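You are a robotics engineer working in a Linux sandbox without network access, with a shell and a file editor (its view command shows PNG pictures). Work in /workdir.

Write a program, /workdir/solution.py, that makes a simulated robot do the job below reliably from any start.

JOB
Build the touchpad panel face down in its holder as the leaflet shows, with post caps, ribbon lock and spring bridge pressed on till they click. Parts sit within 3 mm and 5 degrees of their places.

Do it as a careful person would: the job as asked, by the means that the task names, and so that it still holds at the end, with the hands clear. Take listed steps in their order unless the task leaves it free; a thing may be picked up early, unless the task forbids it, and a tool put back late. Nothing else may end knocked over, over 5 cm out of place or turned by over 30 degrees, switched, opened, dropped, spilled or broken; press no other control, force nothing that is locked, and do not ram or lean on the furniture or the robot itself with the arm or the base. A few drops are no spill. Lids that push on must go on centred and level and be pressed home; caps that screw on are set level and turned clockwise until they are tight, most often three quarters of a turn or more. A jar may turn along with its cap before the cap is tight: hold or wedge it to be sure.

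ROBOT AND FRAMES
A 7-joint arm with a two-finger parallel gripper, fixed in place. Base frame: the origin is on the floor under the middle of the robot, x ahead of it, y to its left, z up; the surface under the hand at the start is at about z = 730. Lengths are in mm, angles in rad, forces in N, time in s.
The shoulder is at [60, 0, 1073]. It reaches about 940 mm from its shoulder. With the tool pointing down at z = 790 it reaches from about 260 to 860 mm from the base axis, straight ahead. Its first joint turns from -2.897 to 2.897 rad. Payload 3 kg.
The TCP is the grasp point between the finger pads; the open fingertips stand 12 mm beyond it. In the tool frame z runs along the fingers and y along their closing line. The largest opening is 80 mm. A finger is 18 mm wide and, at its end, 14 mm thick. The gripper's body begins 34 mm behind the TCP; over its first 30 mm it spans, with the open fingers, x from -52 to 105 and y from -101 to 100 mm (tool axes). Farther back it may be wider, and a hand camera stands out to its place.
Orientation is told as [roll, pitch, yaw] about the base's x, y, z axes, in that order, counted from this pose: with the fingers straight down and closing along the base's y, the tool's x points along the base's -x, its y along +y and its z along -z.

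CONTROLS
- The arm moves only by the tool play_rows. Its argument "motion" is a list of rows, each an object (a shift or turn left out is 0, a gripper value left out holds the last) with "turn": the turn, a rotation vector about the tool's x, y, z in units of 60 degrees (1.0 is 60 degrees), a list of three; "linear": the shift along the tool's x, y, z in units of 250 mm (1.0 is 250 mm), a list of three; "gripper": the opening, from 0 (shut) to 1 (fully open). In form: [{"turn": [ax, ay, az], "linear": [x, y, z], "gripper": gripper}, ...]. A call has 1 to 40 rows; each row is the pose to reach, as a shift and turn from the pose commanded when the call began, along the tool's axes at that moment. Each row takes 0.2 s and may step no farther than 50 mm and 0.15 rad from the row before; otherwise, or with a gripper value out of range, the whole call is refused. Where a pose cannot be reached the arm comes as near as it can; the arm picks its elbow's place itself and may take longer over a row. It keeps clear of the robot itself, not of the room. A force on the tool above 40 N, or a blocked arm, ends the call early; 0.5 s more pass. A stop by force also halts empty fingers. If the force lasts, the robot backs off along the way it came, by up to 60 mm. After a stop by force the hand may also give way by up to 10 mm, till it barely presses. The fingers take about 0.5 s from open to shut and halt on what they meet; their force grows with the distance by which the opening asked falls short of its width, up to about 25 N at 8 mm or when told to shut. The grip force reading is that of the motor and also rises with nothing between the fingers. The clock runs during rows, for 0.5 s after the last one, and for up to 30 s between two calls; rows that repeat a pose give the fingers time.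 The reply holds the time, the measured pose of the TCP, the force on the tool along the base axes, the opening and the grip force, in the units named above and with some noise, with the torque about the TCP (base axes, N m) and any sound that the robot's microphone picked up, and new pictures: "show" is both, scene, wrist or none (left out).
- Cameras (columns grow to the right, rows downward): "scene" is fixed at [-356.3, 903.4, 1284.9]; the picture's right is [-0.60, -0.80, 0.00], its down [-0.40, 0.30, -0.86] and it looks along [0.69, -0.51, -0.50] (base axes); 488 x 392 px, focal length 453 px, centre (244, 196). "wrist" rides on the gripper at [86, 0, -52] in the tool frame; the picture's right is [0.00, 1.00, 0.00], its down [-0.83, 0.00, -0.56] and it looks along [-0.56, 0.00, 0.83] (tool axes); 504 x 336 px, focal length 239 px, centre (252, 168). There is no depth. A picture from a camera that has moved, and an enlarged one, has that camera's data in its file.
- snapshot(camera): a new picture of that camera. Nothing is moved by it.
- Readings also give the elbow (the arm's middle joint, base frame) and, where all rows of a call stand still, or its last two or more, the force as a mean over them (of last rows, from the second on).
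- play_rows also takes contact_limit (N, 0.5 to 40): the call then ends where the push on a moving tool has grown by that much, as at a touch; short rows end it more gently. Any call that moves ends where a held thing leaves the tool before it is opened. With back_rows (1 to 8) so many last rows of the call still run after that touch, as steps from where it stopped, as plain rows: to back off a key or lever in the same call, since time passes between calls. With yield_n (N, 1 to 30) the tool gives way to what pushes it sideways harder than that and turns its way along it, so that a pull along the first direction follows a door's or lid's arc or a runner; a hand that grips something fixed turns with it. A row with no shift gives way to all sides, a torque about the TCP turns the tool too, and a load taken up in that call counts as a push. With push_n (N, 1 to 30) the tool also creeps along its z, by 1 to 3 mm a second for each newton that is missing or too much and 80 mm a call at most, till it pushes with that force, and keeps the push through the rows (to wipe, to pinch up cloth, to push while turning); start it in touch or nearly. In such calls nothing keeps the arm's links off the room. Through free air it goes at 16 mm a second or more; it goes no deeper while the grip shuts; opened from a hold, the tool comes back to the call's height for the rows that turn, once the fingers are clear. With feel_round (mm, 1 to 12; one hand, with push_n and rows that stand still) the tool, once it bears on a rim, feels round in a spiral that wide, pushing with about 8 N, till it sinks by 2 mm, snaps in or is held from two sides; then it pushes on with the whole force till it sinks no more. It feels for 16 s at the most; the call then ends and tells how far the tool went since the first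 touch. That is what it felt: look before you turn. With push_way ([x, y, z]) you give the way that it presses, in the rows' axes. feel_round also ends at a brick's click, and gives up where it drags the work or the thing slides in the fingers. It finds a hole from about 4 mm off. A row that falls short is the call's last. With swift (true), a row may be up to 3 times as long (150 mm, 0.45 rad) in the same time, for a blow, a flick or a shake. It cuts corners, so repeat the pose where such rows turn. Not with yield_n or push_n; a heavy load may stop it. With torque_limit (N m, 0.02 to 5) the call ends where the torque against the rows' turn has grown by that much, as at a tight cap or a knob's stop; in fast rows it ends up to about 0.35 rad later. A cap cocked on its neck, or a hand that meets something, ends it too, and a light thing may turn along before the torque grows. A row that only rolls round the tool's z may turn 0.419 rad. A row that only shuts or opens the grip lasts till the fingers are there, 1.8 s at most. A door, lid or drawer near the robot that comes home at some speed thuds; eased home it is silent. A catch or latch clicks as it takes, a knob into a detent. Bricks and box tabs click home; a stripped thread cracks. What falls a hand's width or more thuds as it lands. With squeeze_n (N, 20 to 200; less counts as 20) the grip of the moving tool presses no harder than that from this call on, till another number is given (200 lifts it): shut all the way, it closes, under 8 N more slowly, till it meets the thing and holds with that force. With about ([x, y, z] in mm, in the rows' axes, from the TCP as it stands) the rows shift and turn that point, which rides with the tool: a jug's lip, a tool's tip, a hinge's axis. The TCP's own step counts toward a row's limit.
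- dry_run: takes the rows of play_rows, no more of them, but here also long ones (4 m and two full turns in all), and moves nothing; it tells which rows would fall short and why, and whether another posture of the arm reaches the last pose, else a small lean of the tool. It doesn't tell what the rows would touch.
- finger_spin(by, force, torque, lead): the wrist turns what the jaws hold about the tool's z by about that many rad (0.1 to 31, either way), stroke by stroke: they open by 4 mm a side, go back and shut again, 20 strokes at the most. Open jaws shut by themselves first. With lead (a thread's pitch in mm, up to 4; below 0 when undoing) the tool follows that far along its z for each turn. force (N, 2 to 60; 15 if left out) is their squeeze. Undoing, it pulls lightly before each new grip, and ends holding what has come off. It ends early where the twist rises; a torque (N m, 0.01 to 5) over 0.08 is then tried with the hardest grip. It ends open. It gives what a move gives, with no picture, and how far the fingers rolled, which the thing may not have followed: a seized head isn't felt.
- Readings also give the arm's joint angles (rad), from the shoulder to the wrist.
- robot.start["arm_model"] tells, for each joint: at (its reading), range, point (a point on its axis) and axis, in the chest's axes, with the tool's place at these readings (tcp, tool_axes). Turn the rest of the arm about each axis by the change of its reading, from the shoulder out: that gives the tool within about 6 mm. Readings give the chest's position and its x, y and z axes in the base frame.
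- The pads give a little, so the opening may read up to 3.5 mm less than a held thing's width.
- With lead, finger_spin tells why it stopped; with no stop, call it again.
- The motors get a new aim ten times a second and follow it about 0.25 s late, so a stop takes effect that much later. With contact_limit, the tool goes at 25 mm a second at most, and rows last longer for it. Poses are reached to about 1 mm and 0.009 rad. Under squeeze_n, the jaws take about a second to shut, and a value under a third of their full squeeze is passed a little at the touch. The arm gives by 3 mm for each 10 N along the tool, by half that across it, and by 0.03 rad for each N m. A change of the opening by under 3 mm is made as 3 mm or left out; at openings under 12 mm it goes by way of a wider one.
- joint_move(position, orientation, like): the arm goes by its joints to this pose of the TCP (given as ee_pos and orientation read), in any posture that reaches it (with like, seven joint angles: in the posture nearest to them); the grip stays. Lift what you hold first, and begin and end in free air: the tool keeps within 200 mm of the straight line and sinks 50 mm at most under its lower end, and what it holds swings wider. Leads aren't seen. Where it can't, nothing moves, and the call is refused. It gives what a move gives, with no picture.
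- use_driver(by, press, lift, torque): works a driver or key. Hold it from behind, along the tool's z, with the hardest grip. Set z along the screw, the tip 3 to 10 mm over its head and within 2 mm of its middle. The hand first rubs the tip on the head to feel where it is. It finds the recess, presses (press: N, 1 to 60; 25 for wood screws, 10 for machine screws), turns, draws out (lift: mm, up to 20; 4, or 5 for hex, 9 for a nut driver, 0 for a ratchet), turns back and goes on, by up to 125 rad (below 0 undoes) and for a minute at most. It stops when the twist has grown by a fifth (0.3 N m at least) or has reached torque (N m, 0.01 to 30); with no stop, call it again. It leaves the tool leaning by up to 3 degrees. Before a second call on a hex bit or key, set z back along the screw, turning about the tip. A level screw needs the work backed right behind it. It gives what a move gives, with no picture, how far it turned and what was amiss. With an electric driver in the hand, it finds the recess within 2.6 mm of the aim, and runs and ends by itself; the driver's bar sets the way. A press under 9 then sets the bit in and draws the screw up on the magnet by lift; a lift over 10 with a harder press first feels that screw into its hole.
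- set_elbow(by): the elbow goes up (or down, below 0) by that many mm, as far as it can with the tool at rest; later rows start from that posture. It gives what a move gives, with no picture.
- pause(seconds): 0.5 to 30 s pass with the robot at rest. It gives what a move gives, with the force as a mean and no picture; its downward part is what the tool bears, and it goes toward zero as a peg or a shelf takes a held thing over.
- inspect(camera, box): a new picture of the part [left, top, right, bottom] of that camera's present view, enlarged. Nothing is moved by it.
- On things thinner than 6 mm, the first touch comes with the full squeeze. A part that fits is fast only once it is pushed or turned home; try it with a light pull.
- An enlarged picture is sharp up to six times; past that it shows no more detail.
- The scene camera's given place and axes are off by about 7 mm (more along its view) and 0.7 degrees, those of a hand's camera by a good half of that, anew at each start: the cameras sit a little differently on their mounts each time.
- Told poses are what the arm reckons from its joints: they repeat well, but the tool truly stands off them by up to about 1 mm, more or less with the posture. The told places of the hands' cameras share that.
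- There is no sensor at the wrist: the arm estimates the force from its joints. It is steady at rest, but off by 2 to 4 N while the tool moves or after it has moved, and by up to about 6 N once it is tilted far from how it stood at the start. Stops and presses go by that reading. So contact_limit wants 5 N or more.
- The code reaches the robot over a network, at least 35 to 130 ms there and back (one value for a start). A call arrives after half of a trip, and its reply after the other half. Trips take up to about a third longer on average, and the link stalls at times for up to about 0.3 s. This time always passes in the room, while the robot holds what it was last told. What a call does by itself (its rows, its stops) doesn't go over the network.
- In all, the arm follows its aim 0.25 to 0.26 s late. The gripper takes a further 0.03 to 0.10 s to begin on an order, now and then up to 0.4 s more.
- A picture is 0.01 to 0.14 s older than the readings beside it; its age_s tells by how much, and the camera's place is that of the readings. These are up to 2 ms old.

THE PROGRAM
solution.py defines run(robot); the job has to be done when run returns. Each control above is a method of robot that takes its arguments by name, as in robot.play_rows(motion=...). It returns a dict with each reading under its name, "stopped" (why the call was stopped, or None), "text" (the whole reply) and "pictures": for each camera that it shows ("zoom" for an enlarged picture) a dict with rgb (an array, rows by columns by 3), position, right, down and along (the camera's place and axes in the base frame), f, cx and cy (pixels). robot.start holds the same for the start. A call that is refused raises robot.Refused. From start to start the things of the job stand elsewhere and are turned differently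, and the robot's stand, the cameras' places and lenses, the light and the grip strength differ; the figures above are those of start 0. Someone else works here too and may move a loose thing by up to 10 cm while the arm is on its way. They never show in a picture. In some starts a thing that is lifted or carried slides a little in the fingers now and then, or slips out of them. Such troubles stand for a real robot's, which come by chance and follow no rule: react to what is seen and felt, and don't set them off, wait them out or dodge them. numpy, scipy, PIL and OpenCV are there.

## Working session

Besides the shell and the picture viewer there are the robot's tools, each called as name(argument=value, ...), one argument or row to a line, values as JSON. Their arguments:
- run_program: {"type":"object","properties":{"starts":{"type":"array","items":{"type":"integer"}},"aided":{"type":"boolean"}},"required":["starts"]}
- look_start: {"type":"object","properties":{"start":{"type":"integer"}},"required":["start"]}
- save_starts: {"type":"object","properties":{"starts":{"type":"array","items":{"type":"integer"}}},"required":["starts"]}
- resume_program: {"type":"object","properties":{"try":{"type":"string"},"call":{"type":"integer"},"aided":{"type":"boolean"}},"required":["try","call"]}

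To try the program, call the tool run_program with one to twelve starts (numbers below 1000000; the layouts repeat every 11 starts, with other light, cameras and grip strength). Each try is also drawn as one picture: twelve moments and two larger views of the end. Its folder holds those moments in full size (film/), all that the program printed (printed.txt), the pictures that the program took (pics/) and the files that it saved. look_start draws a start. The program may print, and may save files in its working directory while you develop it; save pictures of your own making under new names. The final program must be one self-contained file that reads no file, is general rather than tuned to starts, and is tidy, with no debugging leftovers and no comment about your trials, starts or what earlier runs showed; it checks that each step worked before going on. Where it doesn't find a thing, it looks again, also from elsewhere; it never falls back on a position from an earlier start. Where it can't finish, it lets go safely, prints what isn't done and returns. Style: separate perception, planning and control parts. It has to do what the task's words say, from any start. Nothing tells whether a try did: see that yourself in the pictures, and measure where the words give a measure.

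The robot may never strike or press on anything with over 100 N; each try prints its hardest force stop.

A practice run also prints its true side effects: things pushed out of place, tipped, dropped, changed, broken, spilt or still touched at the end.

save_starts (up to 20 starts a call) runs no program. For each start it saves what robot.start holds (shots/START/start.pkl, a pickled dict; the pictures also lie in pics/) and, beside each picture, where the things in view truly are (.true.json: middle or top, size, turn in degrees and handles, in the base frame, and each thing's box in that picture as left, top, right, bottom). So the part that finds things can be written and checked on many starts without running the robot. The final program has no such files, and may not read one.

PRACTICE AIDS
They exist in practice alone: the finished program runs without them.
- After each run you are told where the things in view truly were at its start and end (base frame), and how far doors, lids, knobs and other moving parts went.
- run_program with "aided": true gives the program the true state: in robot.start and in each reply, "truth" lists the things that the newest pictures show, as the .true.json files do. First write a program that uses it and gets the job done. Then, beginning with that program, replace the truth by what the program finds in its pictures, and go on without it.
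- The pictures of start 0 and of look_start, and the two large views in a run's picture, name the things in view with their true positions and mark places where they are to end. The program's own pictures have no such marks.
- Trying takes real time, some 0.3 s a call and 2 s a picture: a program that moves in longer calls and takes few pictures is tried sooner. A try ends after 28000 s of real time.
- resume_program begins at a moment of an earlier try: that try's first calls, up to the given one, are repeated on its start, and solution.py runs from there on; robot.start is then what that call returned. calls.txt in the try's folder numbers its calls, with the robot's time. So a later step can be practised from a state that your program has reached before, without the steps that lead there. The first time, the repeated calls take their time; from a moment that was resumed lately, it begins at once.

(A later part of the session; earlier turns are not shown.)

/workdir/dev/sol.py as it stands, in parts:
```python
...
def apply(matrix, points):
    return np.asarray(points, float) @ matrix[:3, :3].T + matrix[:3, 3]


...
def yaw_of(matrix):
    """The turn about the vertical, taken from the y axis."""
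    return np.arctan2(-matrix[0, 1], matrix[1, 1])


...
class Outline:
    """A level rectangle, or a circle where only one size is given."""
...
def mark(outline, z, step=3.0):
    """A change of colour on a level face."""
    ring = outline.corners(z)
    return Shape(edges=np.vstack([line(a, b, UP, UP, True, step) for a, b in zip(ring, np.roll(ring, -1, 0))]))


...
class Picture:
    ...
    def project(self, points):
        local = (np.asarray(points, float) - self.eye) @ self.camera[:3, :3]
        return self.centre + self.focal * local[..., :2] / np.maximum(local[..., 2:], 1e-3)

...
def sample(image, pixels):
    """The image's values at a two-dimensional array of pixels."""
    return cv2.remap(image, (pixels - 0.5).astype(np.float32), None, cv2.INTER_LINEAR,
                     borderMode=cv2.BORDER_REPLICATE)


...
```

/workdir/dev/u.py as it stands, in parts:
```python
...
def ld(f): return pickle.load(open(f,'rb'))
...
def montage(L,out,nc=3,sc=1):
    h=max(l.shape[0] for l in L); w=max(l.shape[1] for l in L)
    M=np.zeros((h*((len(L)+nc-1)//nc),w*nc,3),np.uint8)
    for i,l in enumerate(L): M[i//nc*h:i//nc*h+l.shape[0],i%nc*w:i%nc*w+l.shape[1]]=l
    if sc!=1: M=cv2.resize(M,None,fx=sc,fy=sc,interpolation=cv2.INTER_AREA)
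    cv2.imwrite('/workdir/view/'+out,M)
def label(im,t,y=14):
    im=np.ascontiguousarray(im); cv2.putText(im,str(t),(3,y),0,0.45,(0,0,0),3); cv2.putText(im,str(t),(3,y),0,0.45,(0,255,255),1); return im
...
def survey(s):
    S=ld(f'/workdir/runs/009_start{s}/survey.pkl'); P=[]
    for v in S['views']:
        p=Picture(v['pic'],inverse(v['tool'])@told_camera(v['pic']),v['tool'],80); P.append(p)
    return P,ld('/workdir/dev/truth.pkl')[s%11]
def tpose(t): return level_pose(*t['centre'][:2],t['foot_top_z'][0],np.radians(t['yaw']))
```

```bash
cd /workdir && cat src/f_planning.py src/g_control.py dev/x_log.py dev/x_proto.py dev/u.py
```

```text
# ---------------------------------------------------------------------------
# Planning: the arm's postures
# ---------------------------------------------------------------------------

class Kinematics:
    """Postures with the elbow straight over the line from the shoulder to the hand."""
    MOVING = [0, 1, 3, 4, 5, 6]
    LEAST_ELBOW_BEND = 0.6

    def __init__(self, start):
        model = start["arm_model"]
        chest = pose(start["chest position"])
        chest[:3, :3] = np.transpose(start["chest axes"])
        tool = pose(model["tcp"])
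        tool[:3, :3] = Rotation.from_matrix(np.transpose(model["tool_axes"])).as_matrix()
        self.tool = chest @ tool
        self.home = np.array(model["at"])
        self.limits = np.array(model["range"]) + [0.04, -0.04]
        self.limits[3, 0] = self.LEAST_ELBOW_BEND
        self.points = apply(chest, model["point"])
        self.axes = unit(np.array(model["axis"]) @ chest[:3, :3].T)
        self.shoulder = self.points[0]

    def forward(self, joints):
        """The tool's pose, and a point and the axis of each joint."""
        turns = Rotation.from_rotvec(self.axes * (joints - self.home)[:, None]).as_matrix()
        motion, points, axes = np.eye(4), [], []
        for point, axis, turn in zip(self.points, self.axes, turns):
            points.append(apply(motion, point))
            axes.append(motion[:3, :3] @ axis)
            step = np.eye(4)
            step[:3, :3], step[:3, 3] = turn, point - turn @ point
            motion = motion @ step
        return motion @ self.tool, np.array(points), np.array(axes)

    def bearing(self, position):
        return np.arctan2(position[1] - self.shoulder[1], position[0] - self.shoulder[0])

    def distance(self, position):
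        return norm(np.asarray(position)[:2] - self.shoulder[:2])

    def solve(self, target):
        """The joint angles for this pose of the tool, or None."""
        bearing = self.bearing(target[:3, 3])
        joints = np.array([bearing, 0.4, 0, 1.6, 0, np.pi - 2, wrap(bearing - yaw_of(target), -3.93)])
        for _ in range(25):
            tool, points, axes = self.forward(joints)
            error = np.r_[(target[:3, 3] - tool[:3, 3]) / 300, turn_of(target @ inverse(tool))]
            if norm(error) < 1e-3:
                inside = np.all((joints > self.limits[:, 0]) & (joints < self.limits[:, 1]))
                return joints if inside else None
            rates = np.c_[np.cross(axes, tool[:3, 3] - points) / 300, axes][self.MOVING].T
            step = np.linalg.solve(rates.T @ rates + 1e-4 * np.eye(6), rates.T @ error)
            joints[self.MOVING] += step * min(1, 0.6 / norm(step))
            joints[3] = max(joints[3], self.LEAST_ELBOW_BEND - 0.05)
        return None

# ---------------------------------------------------------------------------
# Control
# ---------------------------------------------------------------------------

class Arm:
    """The robot's controls in terms of poses. Rows are laid out from the measured
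    pose, so each call also takes out what the one before fell short by."""

    def __init__(self, robot):
        self.robot = robot
        self.take(robot.start)
        self.mount = inverse(self.pose) @ told_camera(robot.start["pictures"]["wrist"])

    def take(self, reply):
        self.reply = reply
        turn = Rotation.from_euler("xyz", reply["orientation"]).as_rotvec()
        self.pose = pose(reply["ee_pos"], turn) @ FINGERS_DOWN
        self.joints = np.array(reply["joint angles"])
        self.opening = reply["opening"]
        return reply

    def play(self, poses, opening=None, **options):
        rows = []
        for target in poses:
            change = inverse(self.pose) @ target
            row = {"linear": (change[:3, 3] / 250).tolist(), "turn": (turn_of(change) / (np.pi / 3)).tolist()}
            if opening is not None:
                row["gripper"] = float(np.clip(opening / 80, 0, 1))
            rows.append(row)
        return self.take(self.robot.play_rows(motion=rows, **options))

    def move(self, target, step=30.0, rest=1, opening=None, **options):
        """Goes straight to the target, by at most step mm a row."""
        change = inverse(self.pose) @ target
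        count = int(np.clip(max(norm(change[:3, 3]) / step, norm(turn_of(change)) / 0.12) + 1, 1, 40 - rest))
        poses = [blend(self.pose, target, k / count) for k in range(1, count + 1)]
        return self.play(poses + [target] * rest, opening, **options)

    def shift(self, by, **options):
        return self.move(shifted(self.pose, by), **options)

    def trim(self, target, point, tries=3):
        """The arm reaches its aim only to about a millimetre. This corrects the aim
        till the point (in the tool's frame) is as near its place as the arm can get."""
        for attempt in range(tries):
            miss = apply(inverse(self.pose) @ target, point) - point
            turn = turn_of(inverse(self.pose) @ target)
            miss[2] = 0
            miss[np.abs(miss) < 0.35 + 0.05 * attempt] = 0
            turn[np.abs(turn) < 0.005 + 0.001 * attempt] = 0
            if not miss.any() and not turn.any():
                return
            self.play([self.pose @ pose(point + miss, turn) @ pose(-point)] * 2)

    def grip(self, opening):
        return self.play([self.pose] * 2, opening)

    def swing(self, target, joints):
        """Goes to the target by the joints, in the posture given."""
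        angles = Rotation.from_matrix((target @ FINGERS_DOWN)[:3, :3]).as_euler("xyz")
        return self.take(self.robot.joint_move(position=target[:3, 3].tolist(), orientation=angles.tolist(),
                                               like=joints.tolist()))

    def look(self, box=None):
        """A picture from the wrist, enlarged where a box is given."""
        if box is None:
            raw = self.robot.snapshot(camera="wrist")["pictures"]["wrist"]
        else:
            raw = self.robot.inspect(camera="wrist", box=box)["pictures"]["zoom"]
        return Picture(raw, self.mount, self.pose, self.opening)

# ---- dev logging
import pickle as _pk, os as _os
_n=[0]; _tag=['']
def _six(T): return np.r_[T[:3,3].round(2),turn_of(T).round(4)].tolist()
def _look(self, box=None):
    r = self.robot.snapshot(camera="wrist") if box is None else self.robot.inspect(camera="wrist", box=box)
    raw = list(r["pictures"].values())[0]
    _os.makedirs('d',exist_ok=True)
    _pk.dump(dict(pic=raw,tool=self.pose,opening=self.opening,mount=self.mount,truth=r.get('truth'),tag=_tag[0],q=self.joints),open('d/%03d.pkl'%_n[0],'wb'))
    _n[0]+=1; self.truth=r.get('truth')
    return Picture(raw,self.mount,self.pose,self.opening)
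Arm.look=_look

def _extra(r):
    return r['text'].split('\n')[0][:260]+' | '+' '.join(l for l in r['text'].split('\n')[1:] if l.split(':')[0] not in ('time_s','ee_pos','orientation','wrist_force','moment','opening','grasp_force','joint angles','elbow','chest position','chest axes','mean force'))[:200]
def run(robot):
    arm=Arm(robot); K=Kinematics(robot.start)
    truth=[dict(t) for t in TRUTH]
    def tp(t): return level_pose(*t['centre'][:2],t['foot_top_z'][0],np.radians(t['yaw']))
    frame=tp([t for t in truth if t['name']=='panel frame'][0]); fy=yaw_of(frame)
    def go(T):
        q=K.solve(T); arm.swing(T,q)
    def say(w,T=None):
        r=arm.reply; print('  ',w,'t',r['time_s'],'off',None if T is None else _six(inverse(T)@arm.pose),'F',r['wrist_force'],'open',r['opening'],_extra(r))
    def zoombox(point,half):
        c=inverse(arm.pose@arm.mount); l=apply(c,point); raw=robot.start['pictures']['wrist']
        u=np.array([raw['cx'],raw['cy']])+raw['f']*l[:2]/l[2]; u=np.clip(u,[1.5*half,half],[504-1.5*half,336-half])
        return [int(v) for v in(u[0]-1.5*half,u[1]-half,u[0]+1.5*half,u[1]+half)]
    views=[]; _tag[0]='cal'
    for k in (0,2,3,1):
        y=fy+k*np.pi/2; back=np.array([np.cos(y),np.sin(y),0])*(-35 if k%2==0 else 10)
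        go(tool_pose(frame[:3,3]+back+[0,0,95],y)); arm.shift([0,0,0],rest=0); views.append(arm.look())
    arm.grip(25); fv=[views[-1],arm.look(zoombox(arm.pose[:3,3],56))]; arm.grip(80)
    arm.mount,frame=calibrate(views,fv,arm.mount,frame); print('mount',_six(arm.mount),'frame',_six(frame))
    for p in views: s=fit(p,FRAME,frame,ON_LEVEL,[p.hand]); print(' view',_six(inverse(frame)@s.pose),round(s.support,2))
    table=frame[2,3]-6; placed=[]
    for kind,seat in STEPS:
        t=[t for t in truth if t['name']==kind.name][0]; truth.remove(t)
        P=tp(t); P[2,3]=table; print(kind.name,seat)
        opts=[]
        for flip in (0,np.pi):
          for pf in ((0,np.pi) if kind.turns!=1 else (0,)):
            G=tool_pose(kind.grip,kind.grip_turn+np.pi/2+flip); S=level_pose(*seat,pf)
            P2=P.copy()
            if kind.turns==0: P2=level_pose(*P[:3,3],K.bearing(P[:3,3])-yaw_of(G))
            qa,qb=K.solve(P2@G),K.solve(frame@S@G)
            if qa is not None and qb is not None: opts.append((abs(qa[6])*.5+abs(qb[6]),G,S,P2))
        _,G,S,P=min(opts,key=lambda o:o[0])
        _tag[0]=kind.name+' table'
        go(shifted(P@G,[0,0,100 if kind.radius>60 else 65])); arm.shift([0,0,0],rest=0)
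        p=arm.look(zoombox(apply(P,[0,0,8]),56) if kind.radius<25 else None)
        sp=ON_LEVEL.copy()
        if kind.turns==0: sp[5]=1e-4
        s=fit(p,kind.shape,P,sp,[p.hand]); print('  seen',_six(inverse(P)@s.pose),round(s.support,2),s.count); P=level_pose(*s.pose[:2,3],table,yaw_of(s.pose))
        arm.move(shifted(P@G,[0,0,kind.height+3+12-kind.grip[2]+4]),opening=kind.width+12)
        arm.move(P@G,step=5,contact_limit=10)
        arm.grip(0); say('shut',P@G); held=inverse(arm.pose)@P
        arm.shift([0,0,62],step=12)
        goal=frame@S; top=max(kind.entry+5,50-seat[2])
        go(shifted(goal@inverse(held),[0,0,top]))
        sp=np.array([1.5,.5,1.0,.01,.03,.01])
        arm.move(shifted(goal@inverse(held),[0,0,kind.entry+5]),step=10); say('hover')
        _tag[0]=kind.name+' hand'
        p=arm.look(zoombox(apply(arm.pose,[0,0,14]),70) if kind.radius<25 else None)
        s=fit(p,kind.shape,arm.pose@held,sp,[p.hand],pivot=arm.pose); h2=inverse(arm.pose)@s.pose
        print('  hand',_six(h2@inverse(held)),round(s.support,2),s.count)
        if s.support>.5 and kind is not SPRING: held=h2
        s=fit(p,FRAME,frame,[.5,.5,.15,.001,.001,.002],[p.hand,(kind.shape,arm.pose@held)]+placed); print('  frame',_six(inverse(frame)@s.pose),round(s.support,2),s.count)
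        if s.support>.5 and s.count>40: goal=s.pose@S
        if kind.turns==0: goal=level_pose(*goal[:3,3],yaw_of(arm.pose@held))
        T=goal@inverse(held); H=shifted(T,[0,0,kind.entry+3])
        arm.move(H); arm.trim(H,held[:3,3]); say('trim',H)
        if kind in (LENS,BUTTON): arm.shift([1.2,.9,0]); say('spoil',H)
        arm.shift([0,0,T[2,3]-2-arm.pose[2,3]],step=1.5,rest=2,contact_limit=7); say('in',T)
        if arm.pose[2,3]-T[2,3]>(1.5 if not kind.clicks else 5):
            arm.play([arm.pose]*4,push_n=10,feel_round=3); say('feel',T)
            if not kind.clicks: arm.shift([0,0,T[2,3]-2-arm.pose[2,3]],step=1.5,rest=2,contact_limit=7); say('in2',T)
        if kind.clicks:
            for f in (12,20,28):
                arm.play([arm.pose]*8,push_n=f); say(f'push{f}',T)
            arm.shift([0,0,7],step=2); say('ease',T)
        arm.grip(kind.width+8); say('open',T)
        arm.move(shifted(T,[0,0,max(45,top)]),step=10); arm.grip(60)
        _tag[0]=kind.name+' placed'
        p=arm.look(); s=fit(p,kind.shape,goal,[1,1,1,.01,.01,.01 if kind.turns else 1e-4],[p.hand]); print('  placed',_six(inverse(goal)@s.pose),round(s.support,2),s.count)
        print('  TRUE',[(t['name'],t['centre'],t['foot_top_z'],t['tilt']) for t in arm.truth if t['name']==kind.name and norm(np.array(t['centre'][:2])-goal[:2,3])<30])
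        placed.append((kind.shape,goal))
        arm.move(shifted(T,[0,0,815-T[2,3]]),opening=80)
    arm.shift([0,0,80]); arm.look()
    for i in range(30): print('.'*60)
import sys,glob,pickle,time; sys.path.insert(0,'/workdir/dev')
src=''.join(open(f).read() for f in sorted(glob.glob('/workdir/src/*.py')))
open('/workdir/dev/sol.py','w').write(src)
from sol import *
np.set_printoptions(precision=3,suppress=True,linewidth=160)
from scipy.optimize import least_squares
def ld(f): return pickle.load(open(f,'rb'))
def tool_of(ee,o): return pose(ee)@pose(turn=Rotation.from_euler('xyz',o).as_rotvec())@FINGERS_DOWN
def six(T): return np.r_[T[:3,3],turn_of(T)]
def overlay(p,items,sc=1,blockers=()):
    im=cv2.resize(p.rgb[:,:,::-1].copy(),None,fx=sc,fy=sc,interpolation=cv2.INTER_CUBIC)
    for k,(shape,place) in enumerate(items):
        P,_=visible_edges(p,shape,place,blockers,2000)
        for u in p.project(apply(place,P)):
            cv2.circle(im,(int((u[0]*sc-.5)*16),int((u[1]*sc-.5)*16)),10,[(255,0,255),(0,255,0),(0,255,255),(255,255,0)][k%4],-1,cv2.LINE_AA,4)
    return im
def montage(L,out,nc=3,sc=1):
    h=max(l.shape[0] for l in L); w=max(l.shape[1] for l in L)
    M=np.zeros((h*((len(L)+nc-1)//nc),w*nc,3),np.uint8)
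    for i,l in enumerate(L): M[i//nc*h:i//nc*h+l.shape[0],i%nc*w:i%nc*w+l.shape[1]]=l
    if sc!=1: M=cv2.resize(M,None,fx=sc,fy=sc,interpolation=cv2.INTER_AREA)
    cv2.imwrite('/workdir/view/'+out,M)
def label(im,t,y=14):
    im=np.ascontiguousarray(im); cv2.putText(im,str(t),(3,y),0,0.45,(0,0,0),3); cv2.putText(im,str(t),(3,y),0,0.45,(0,255,255),1); return im
def dimfit(make,par,free,pics,poses,prior=(0.3,0.3,0.2,.002,.002,.003),blockers=None,rads=(6,4,3,2,2)):
    """make(par)->Shape (same row count!); each pic has own pose twist with prior; plus a common (x,y,yaw)."""
    par=dict(par); n=len(pics); prior=np.array(prior); x=np.r_[[par[k] for k in free],np.zeros(3+6*n)]; nf=len(free)
    def un(x):
        q=dict(par); q.update(zip(free,x[:nf])); C=level_pose(x[nf],x[nf+1],0,x[nf+2])
        return q,[poses[i]@C@pose(x[nf+3+6*i:nf+6+6*i],x[nf+6+6*i:nf+9+6*i]) for i in range(n)]
    for rad in rads:
        q,T=un(x); S=make(q); M=[]
        D=[]
        for k in free:
            q2=dict(q); q2[k]+=1e-3; S2=make(q2); D.append((S2.edges[:,:3]-S.edges[:,:3])/1e-3 if S2.edges.shape==S.edges.shape else 0*S.edges[:,:3])
        D=np.array(D); xs=x[:nf].copy()
        for i,p in enumerate(pics):
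            P,Tn=visible_edges(p,S,T[i],blockers[i] if blockers else (),3000)
            idx=np.array([np.argmin(((S.edges[:,:6]-np.r_[a,b])**2).sum(1)) for a,b in zip(P,Tn)])
            _,u,nn=edge_frames(p,T[i],P,Tn); o,f=edge_offsets(p,u,nn,rad); M.append((idx[f],(u+nn*o[:,None])[f],nn[f]))
        def res(x):
            q,T=un(x); E=S.edges[:,:3]+np.einsum('k,kni->ni',x[:nf]-xs,D)
            return np.concatenate([((p.project(apply(t,E[m[0]]))-m[1])*m[2]).sum(1) for p,t,m in zip(pics,T,M)]+[(x[nf+3:]/np.tile(prior,n))*0.5,0.1*(x[:nf]-[par[k] for k in free])])
        x=least_squares(res,x,loss='cauchy',f_scale=max(.5,rad/4),x_scale='jac',max_nfev=25).x
    q,T=un(x); print('res',np.median(abs(res(x))).round(2),{k:round(float(q[k]),2) for k in free})
    return q,T
def pic(run,i,mount=None):
    d=ld(glob.glob(f'/workdir/runs/{run}*/d/%03d.pkl'%i)[0]); p=Picture(d['pic'],d['mount'] if mount is None else mount,d['tool'],d['opening']); p.d=d; return p
def pics(run,tag='',mount=None):
    n=len(glob.glob(f'/workdir/runs/{run}*/d/*.pkl')); o=[]
    for i in range(n):
        d=ld(glob.glob(f'/workdir/runs/{run}*/d/%03d.pkl'%i)[0])
        if tag in d['tag']: p=pic(run,i,mount); p.i=i; o.append(p)
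    return o

def nominal(run):
    d=ld(glob.glob(f'/workdir/runs/{run}*/d/000.pkl')[0]); return inverse(d['tool'])@told_camera(d['pic'])
def survey(s):
    S=ld(f'/workdir/runs/009_start{s}/survey.pkl'); P=[]
    for v in S['views']:
        p=Picture(v['pic'],inverse(v['tool'])@told_camera(v['pic']),v['tool'],80); P.append(p)
    return P,ld('/workdir/dev/truth.pkl')[s%11]
def tpose(t): return level_pose(*t['centre'][:2],t['foot_top_z'][0],np.radians(t['yaw']))
```

View /workdir/start0/pics/000_scene.png

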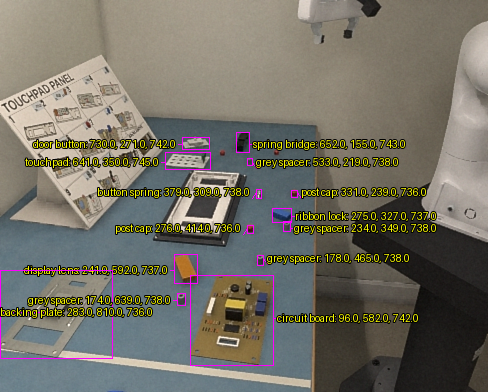

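```bash
cd /workdir && cat > dev/h1.py <<'E'
from u import *
for s in (11,):
    P,T=survey(s)
    montage([label(p.rgb[:,:,::-1].copy(),str(np.round(p.tool[:3,3]))+' %.2f'%yaw_of(p.tool)) for p in P],'sv.png',nc=3)
    for t in T: print({k:v for k,v in t.items() if k in('name','centre','size','yaw','foot_top_z')})
S=ld('runs/009_start11/survey.pkl'); print(S.keys())
st=ld('shots/0/start.pkl'); print(st.keys()); print({k:(v.keys()) for k,v in st['pictures'].items()})
E
python3 dev/h1.py; nproc; ls runs
```

```text
{'name': 'display lens', 'centre': [241.0, 592.0, 737.0], 'size': [26.0, 66.0, 14.0], 'yaw': 75.0, 'foot_top_z': [730.0, 744.0]}
{'name': 'touchpad', 'centre': [641.0, 350.0, 745.0], 'size': [106.0, 70.0, 31.0], 'yaw': -137.0, 'foot_top_z': [730.0, 761.0]}
{'name': 'backing plate', 'centre': [283.0, 810.0, 736.0], 'size': [186.0, 104.0, 13.0], 'yaw': -48.0, 'foot_top_z': [730.0, 743.0]}
{'name': 'circuit board', 'centre': [96.0, 582.0, 742.0], 'size': [186.0, 104.0, 24.0], 'yaw': 134.0, 'foot_top_z': [730.0, 754.0]}
{'name': 'grey spacer', 'centre': [234.0, 349.0, 738.0], 'size': [12.0, 12.0, 16.0], 'yaw': 11.0, 'foot_top_z': [730.0, 746.0]}
{'name': 'grey spacer', 'centre': [174.0, 639.0, 738.0], 'size': [12.0, 12.0, 16.0], 'yaw': 27.0, 'foot_top_z': [730.0, 746.0]}
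{'name': 'grey spacer', 'centre': [533.0, 219.0, 738.0], 'size': [12.0, 12.0, 16.0], 'yaw': -106.0, 'foot_top_z': [730.0, 746.0]}
{'name': 'grey spacer', 'centre': [178.0, 465.0, 738.0], 'size': [12.0, 12.0, 16.0], 'yaw': -37.0, 'foot_top_z': [730.0, 746.0]}
{'name': 'door button', 'centre': [730.0, 271.0, 742.0], 'size': [42.0, 72.0, 25.0], 'yaw': -16.0, 'foot_top_z': [730.0, 755.0]}
{'name': 'button spring', 'centre': [379.0, 309.0, 738.0], 'size': [14.0, 14.0, 16.0], 'yaw': 77.0, 'foot_top_z': [730.0, 746.0]}
{'name': 'post cap', 'centre': [625.0, 245.0, 736.0], 'size': [14.0, 14.0, 12.0], 'yaw': -14.0, 'foot_top_z': [730.0, 742.0]}
{'name': 'post cap', 'centre': [537.0, 120.0, 736.0], 'size': [14.0, 14.0, 12.0], 'yaw': -29.0, 'foot_top_z': [730.0, 742.0]}
{'name': 'post cap', 'centre': [276.0, 414.0, 736.0], 'size': [14.0, 14.0, 12.0], 'yaw': -27.0, 'foot_top_z': [730.0, 742.0]}
{'name': 'post cap', 'centre': [331.0, 239.0, 736.0], 'size': [14.0, 14.0, 12.0], 'yaw': 96.0, 'foot_top_z': [730.0, 742.0]}
{'name': 'ribbon lock', 'centre': [275.0, 327.0, 737.0], 'size': [20.0, 38.0, 14.0], 'yaw': -74.0, 'foot_top_z': [730.0, 744.0]}
{'name': 'spring bridge', 'centre': [652.0, 155.0, 743.0], 'size': [22.0, 104.0, 26.0], 'yaw': -136.0, 'foot_top_z': [730.0, 756.0]}
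{'name': 'blue plug', 'centre': [-14.0, 711.0, 736.0], 'size': [12.0, 12.0, 36.0], 'yaw': -45.0, 'foot_top_z': [730.0, 742.0]}
{'name': 'panel frame', 'centre': [420.0, 434.0, 753.0], 'size': [270.0, 116.0, 34.0], 'yaw': -45.0, 'foot_top_z': [736.0, 770.0]}
{'name': 'leaflet', 'centre': [690.0, 588.0, 863.0], 'size': [420.0, 193.0, 265.0], 'yaw': -49.0, 'foot_top_z': [730.0, 995.0]}
{'name': 'blue plug', 'centre': [-45.0, 742.0, 736.0], 'size': [12.0, 12.0, 36.0], 'yaw': -45.0, 'foot_top_z': [730.0, 742.0]}
dict_keys(['views', 'truth'])
dict_keys(['stopped', 'text', 'time_s', 'ee_pos', 'orientation', 'wrist_force', 'moment', 'opening', 'grasp_force', 'joint angles', 'elbow', 'chest position', 'chest axes', 'pictures', 'arm_model'])
{'scene': dict_keys(['position', 'right', 'down', 'along', 'f', 'cx', 'cy', 'age_s', 'rgb']), 'wrist': dict_keys(['position', 'right', 'down', 'along', 'f', 'cx', 'cy', 'age_s', 'rgb'])}
2
002_start1
003_start8
004_start8
005_start8
006_start8
007_start8
008_start8
009_start11
009_start12
009_start13
009_start14
009_start15
009_start16
009_start17
009_start18
009_start19
009_start20
009_start21
010_start8
011_start8
012_start8
013_start8
014_start8
```

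View /workdir/view/sv.png

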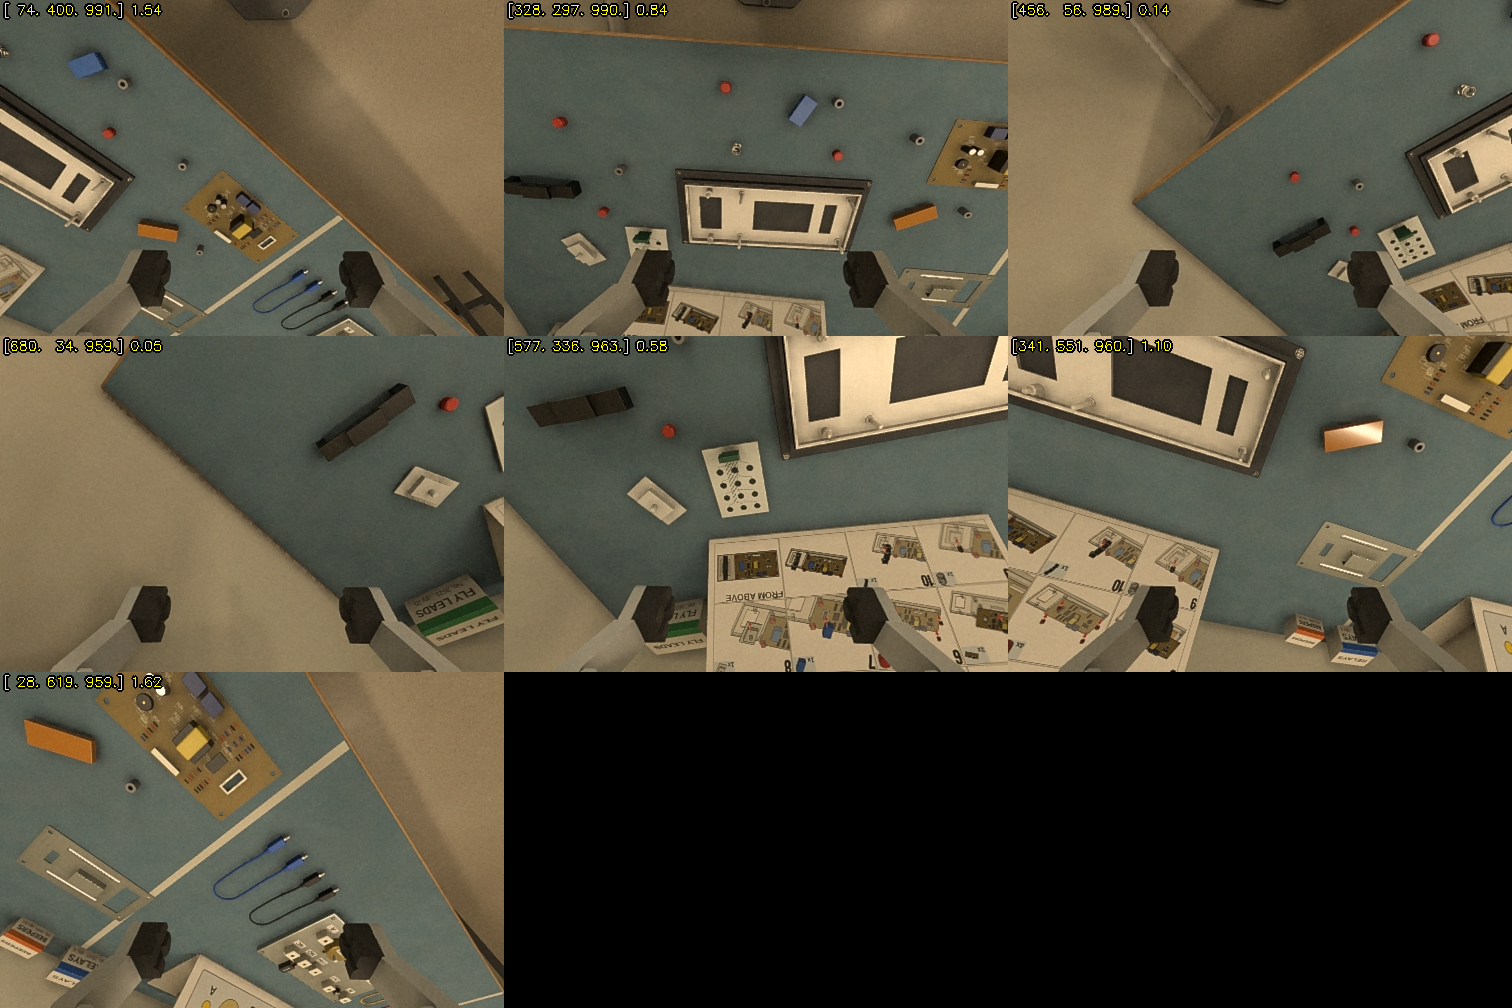

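```bash
cd /workdir && cat > dev/h2.py <<'E'
from u import *
L=[]
for s in range(11):
    st=ld(f'shots/{s}/start.pkl')
    a=st['pictures']['scene']['rgb'][:,:,::-1].copy(); b=st['pictures']['wrist']['rgb'][:,:,::-1].copy()
    L+= [label(a,f'{s} {st["ee_pos"]}'),label(b,s)]
montage(L[:12],'st.png',nc=4,sc=0.8); montage(L[12:],'st2.png',nc=4,sc=0.8)
E
python3 dev/h2.py
```

```text
(no output)
```

View /workdir/view/st.png

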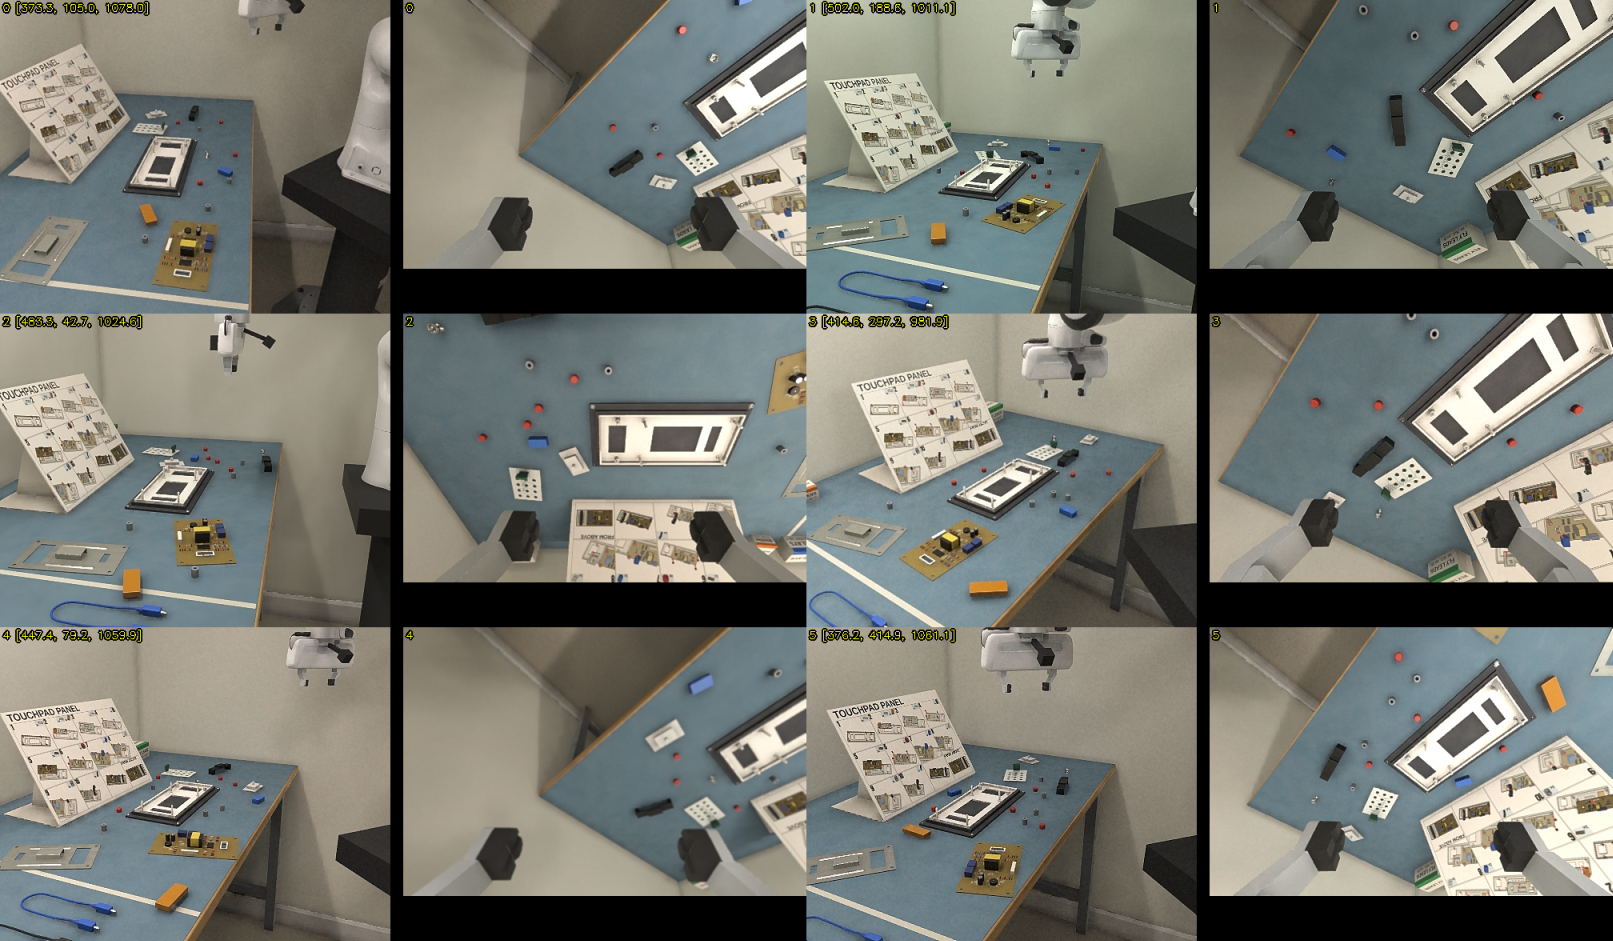

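View /workdir/view/st2.png

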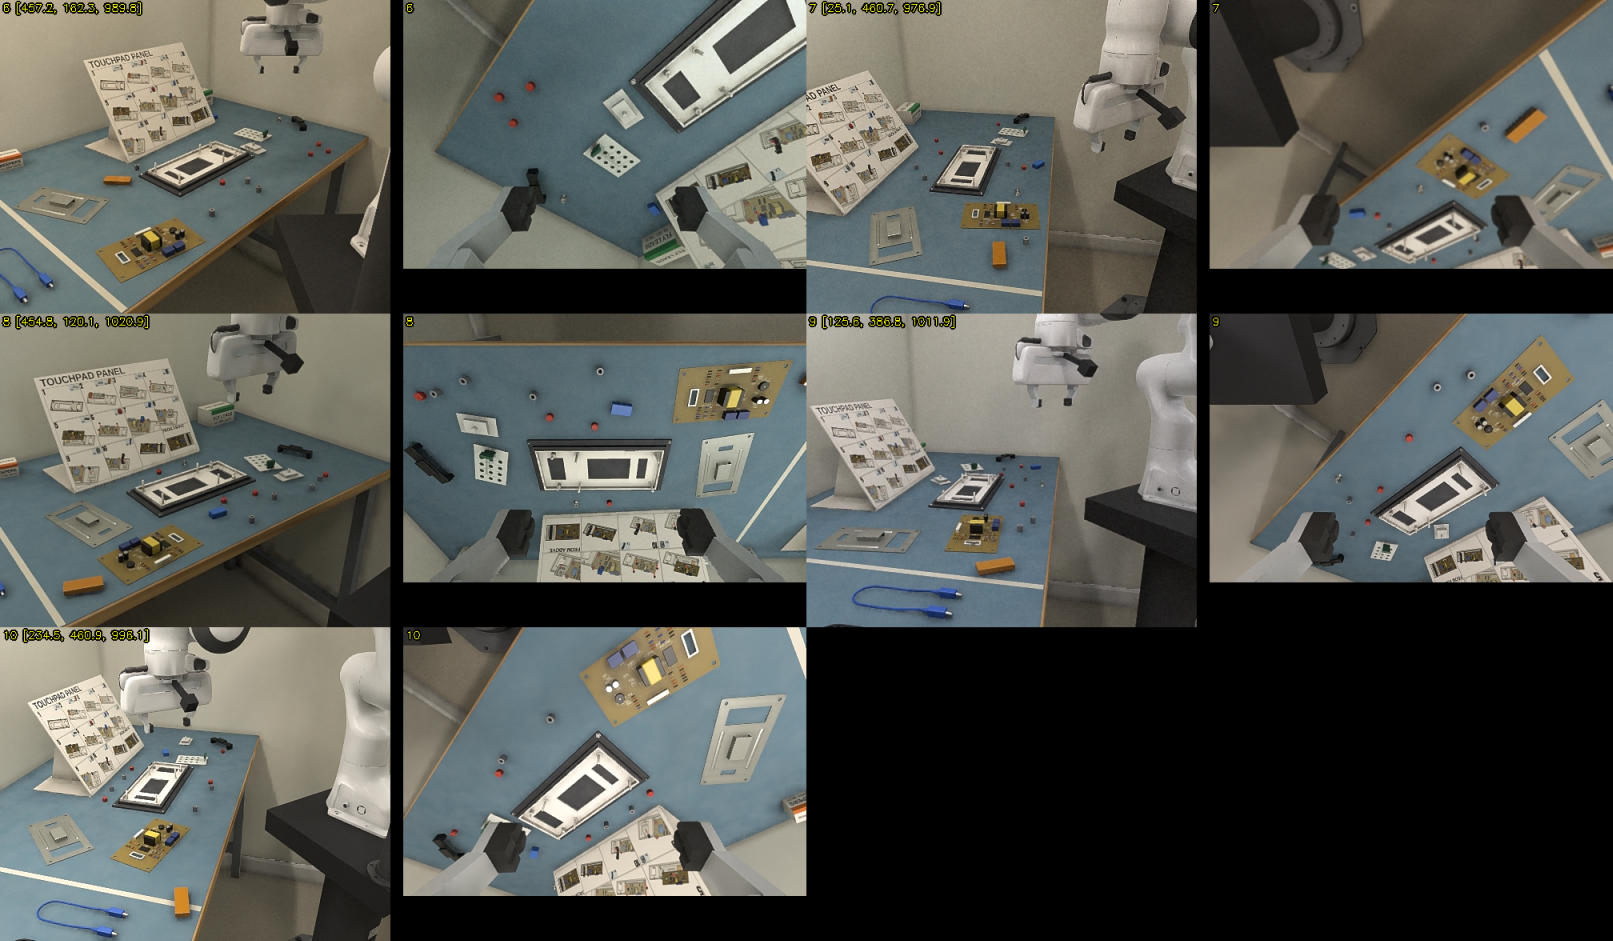

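```bash
cd /workdir && cat > dev/h3.py <<'E'
from u import *
def tones(p):
    r,g,b=np.moveaxis(np.log(p.smooth+10),2,0); return np.dstack([r-b,g-(r+b)/2,(r+g+b)/3])
L=[]
for s in (11,15,18,21):
    P,T=survey(s); F=tpose([t for t in T if t['name']=='panel frame'][0])
    p=P[1]; t=tones(p)
    ring=np.vstack([mark(Outline(0,0,302+k,150+k),-6,step=10).edges[:,:3] for k in (30,60,90)])
    tab=np.median(sample(t,p.project(apply(F,ring))[None])[0],0)
    wh=np.median(sample(t,p.project(apply(F,[[x,y,3] for x in (-76,40,55,70) for y in (-25,-10,10,25)]))[None])[0],0)
    print(s,tab,wh,wh-tab)
    for p in (P[0],P[1],P[4]):
        t=tones(p)-tab
        im=np.dstack([128+t[...,2]*150,128+t[...,1]*800,128+t[...,0]*350])
        L.append(np.clip(im,0,255).astype(np.uint8))
montage(L,'t.png',nc=3)
E
python3 dev/h3.py
```

```text
11 [0.049 0.09  4.544] [0.369 0.056 5.23 ] [ 0.32  -0.034  0.687]
15 [-0.256  0.047  4.807] [0.05  0.014 5.474] [ 0.307 -0.032  0.667]
18 [-0.242  0.04   4.776] [0.081 0.009 5.473] [ 0.323 -0.03   0.697]
21 [-0.279  0.032  4.772] [ 0.048 -0.001  5.451] [ 0.326 -0.033  0.679]
```

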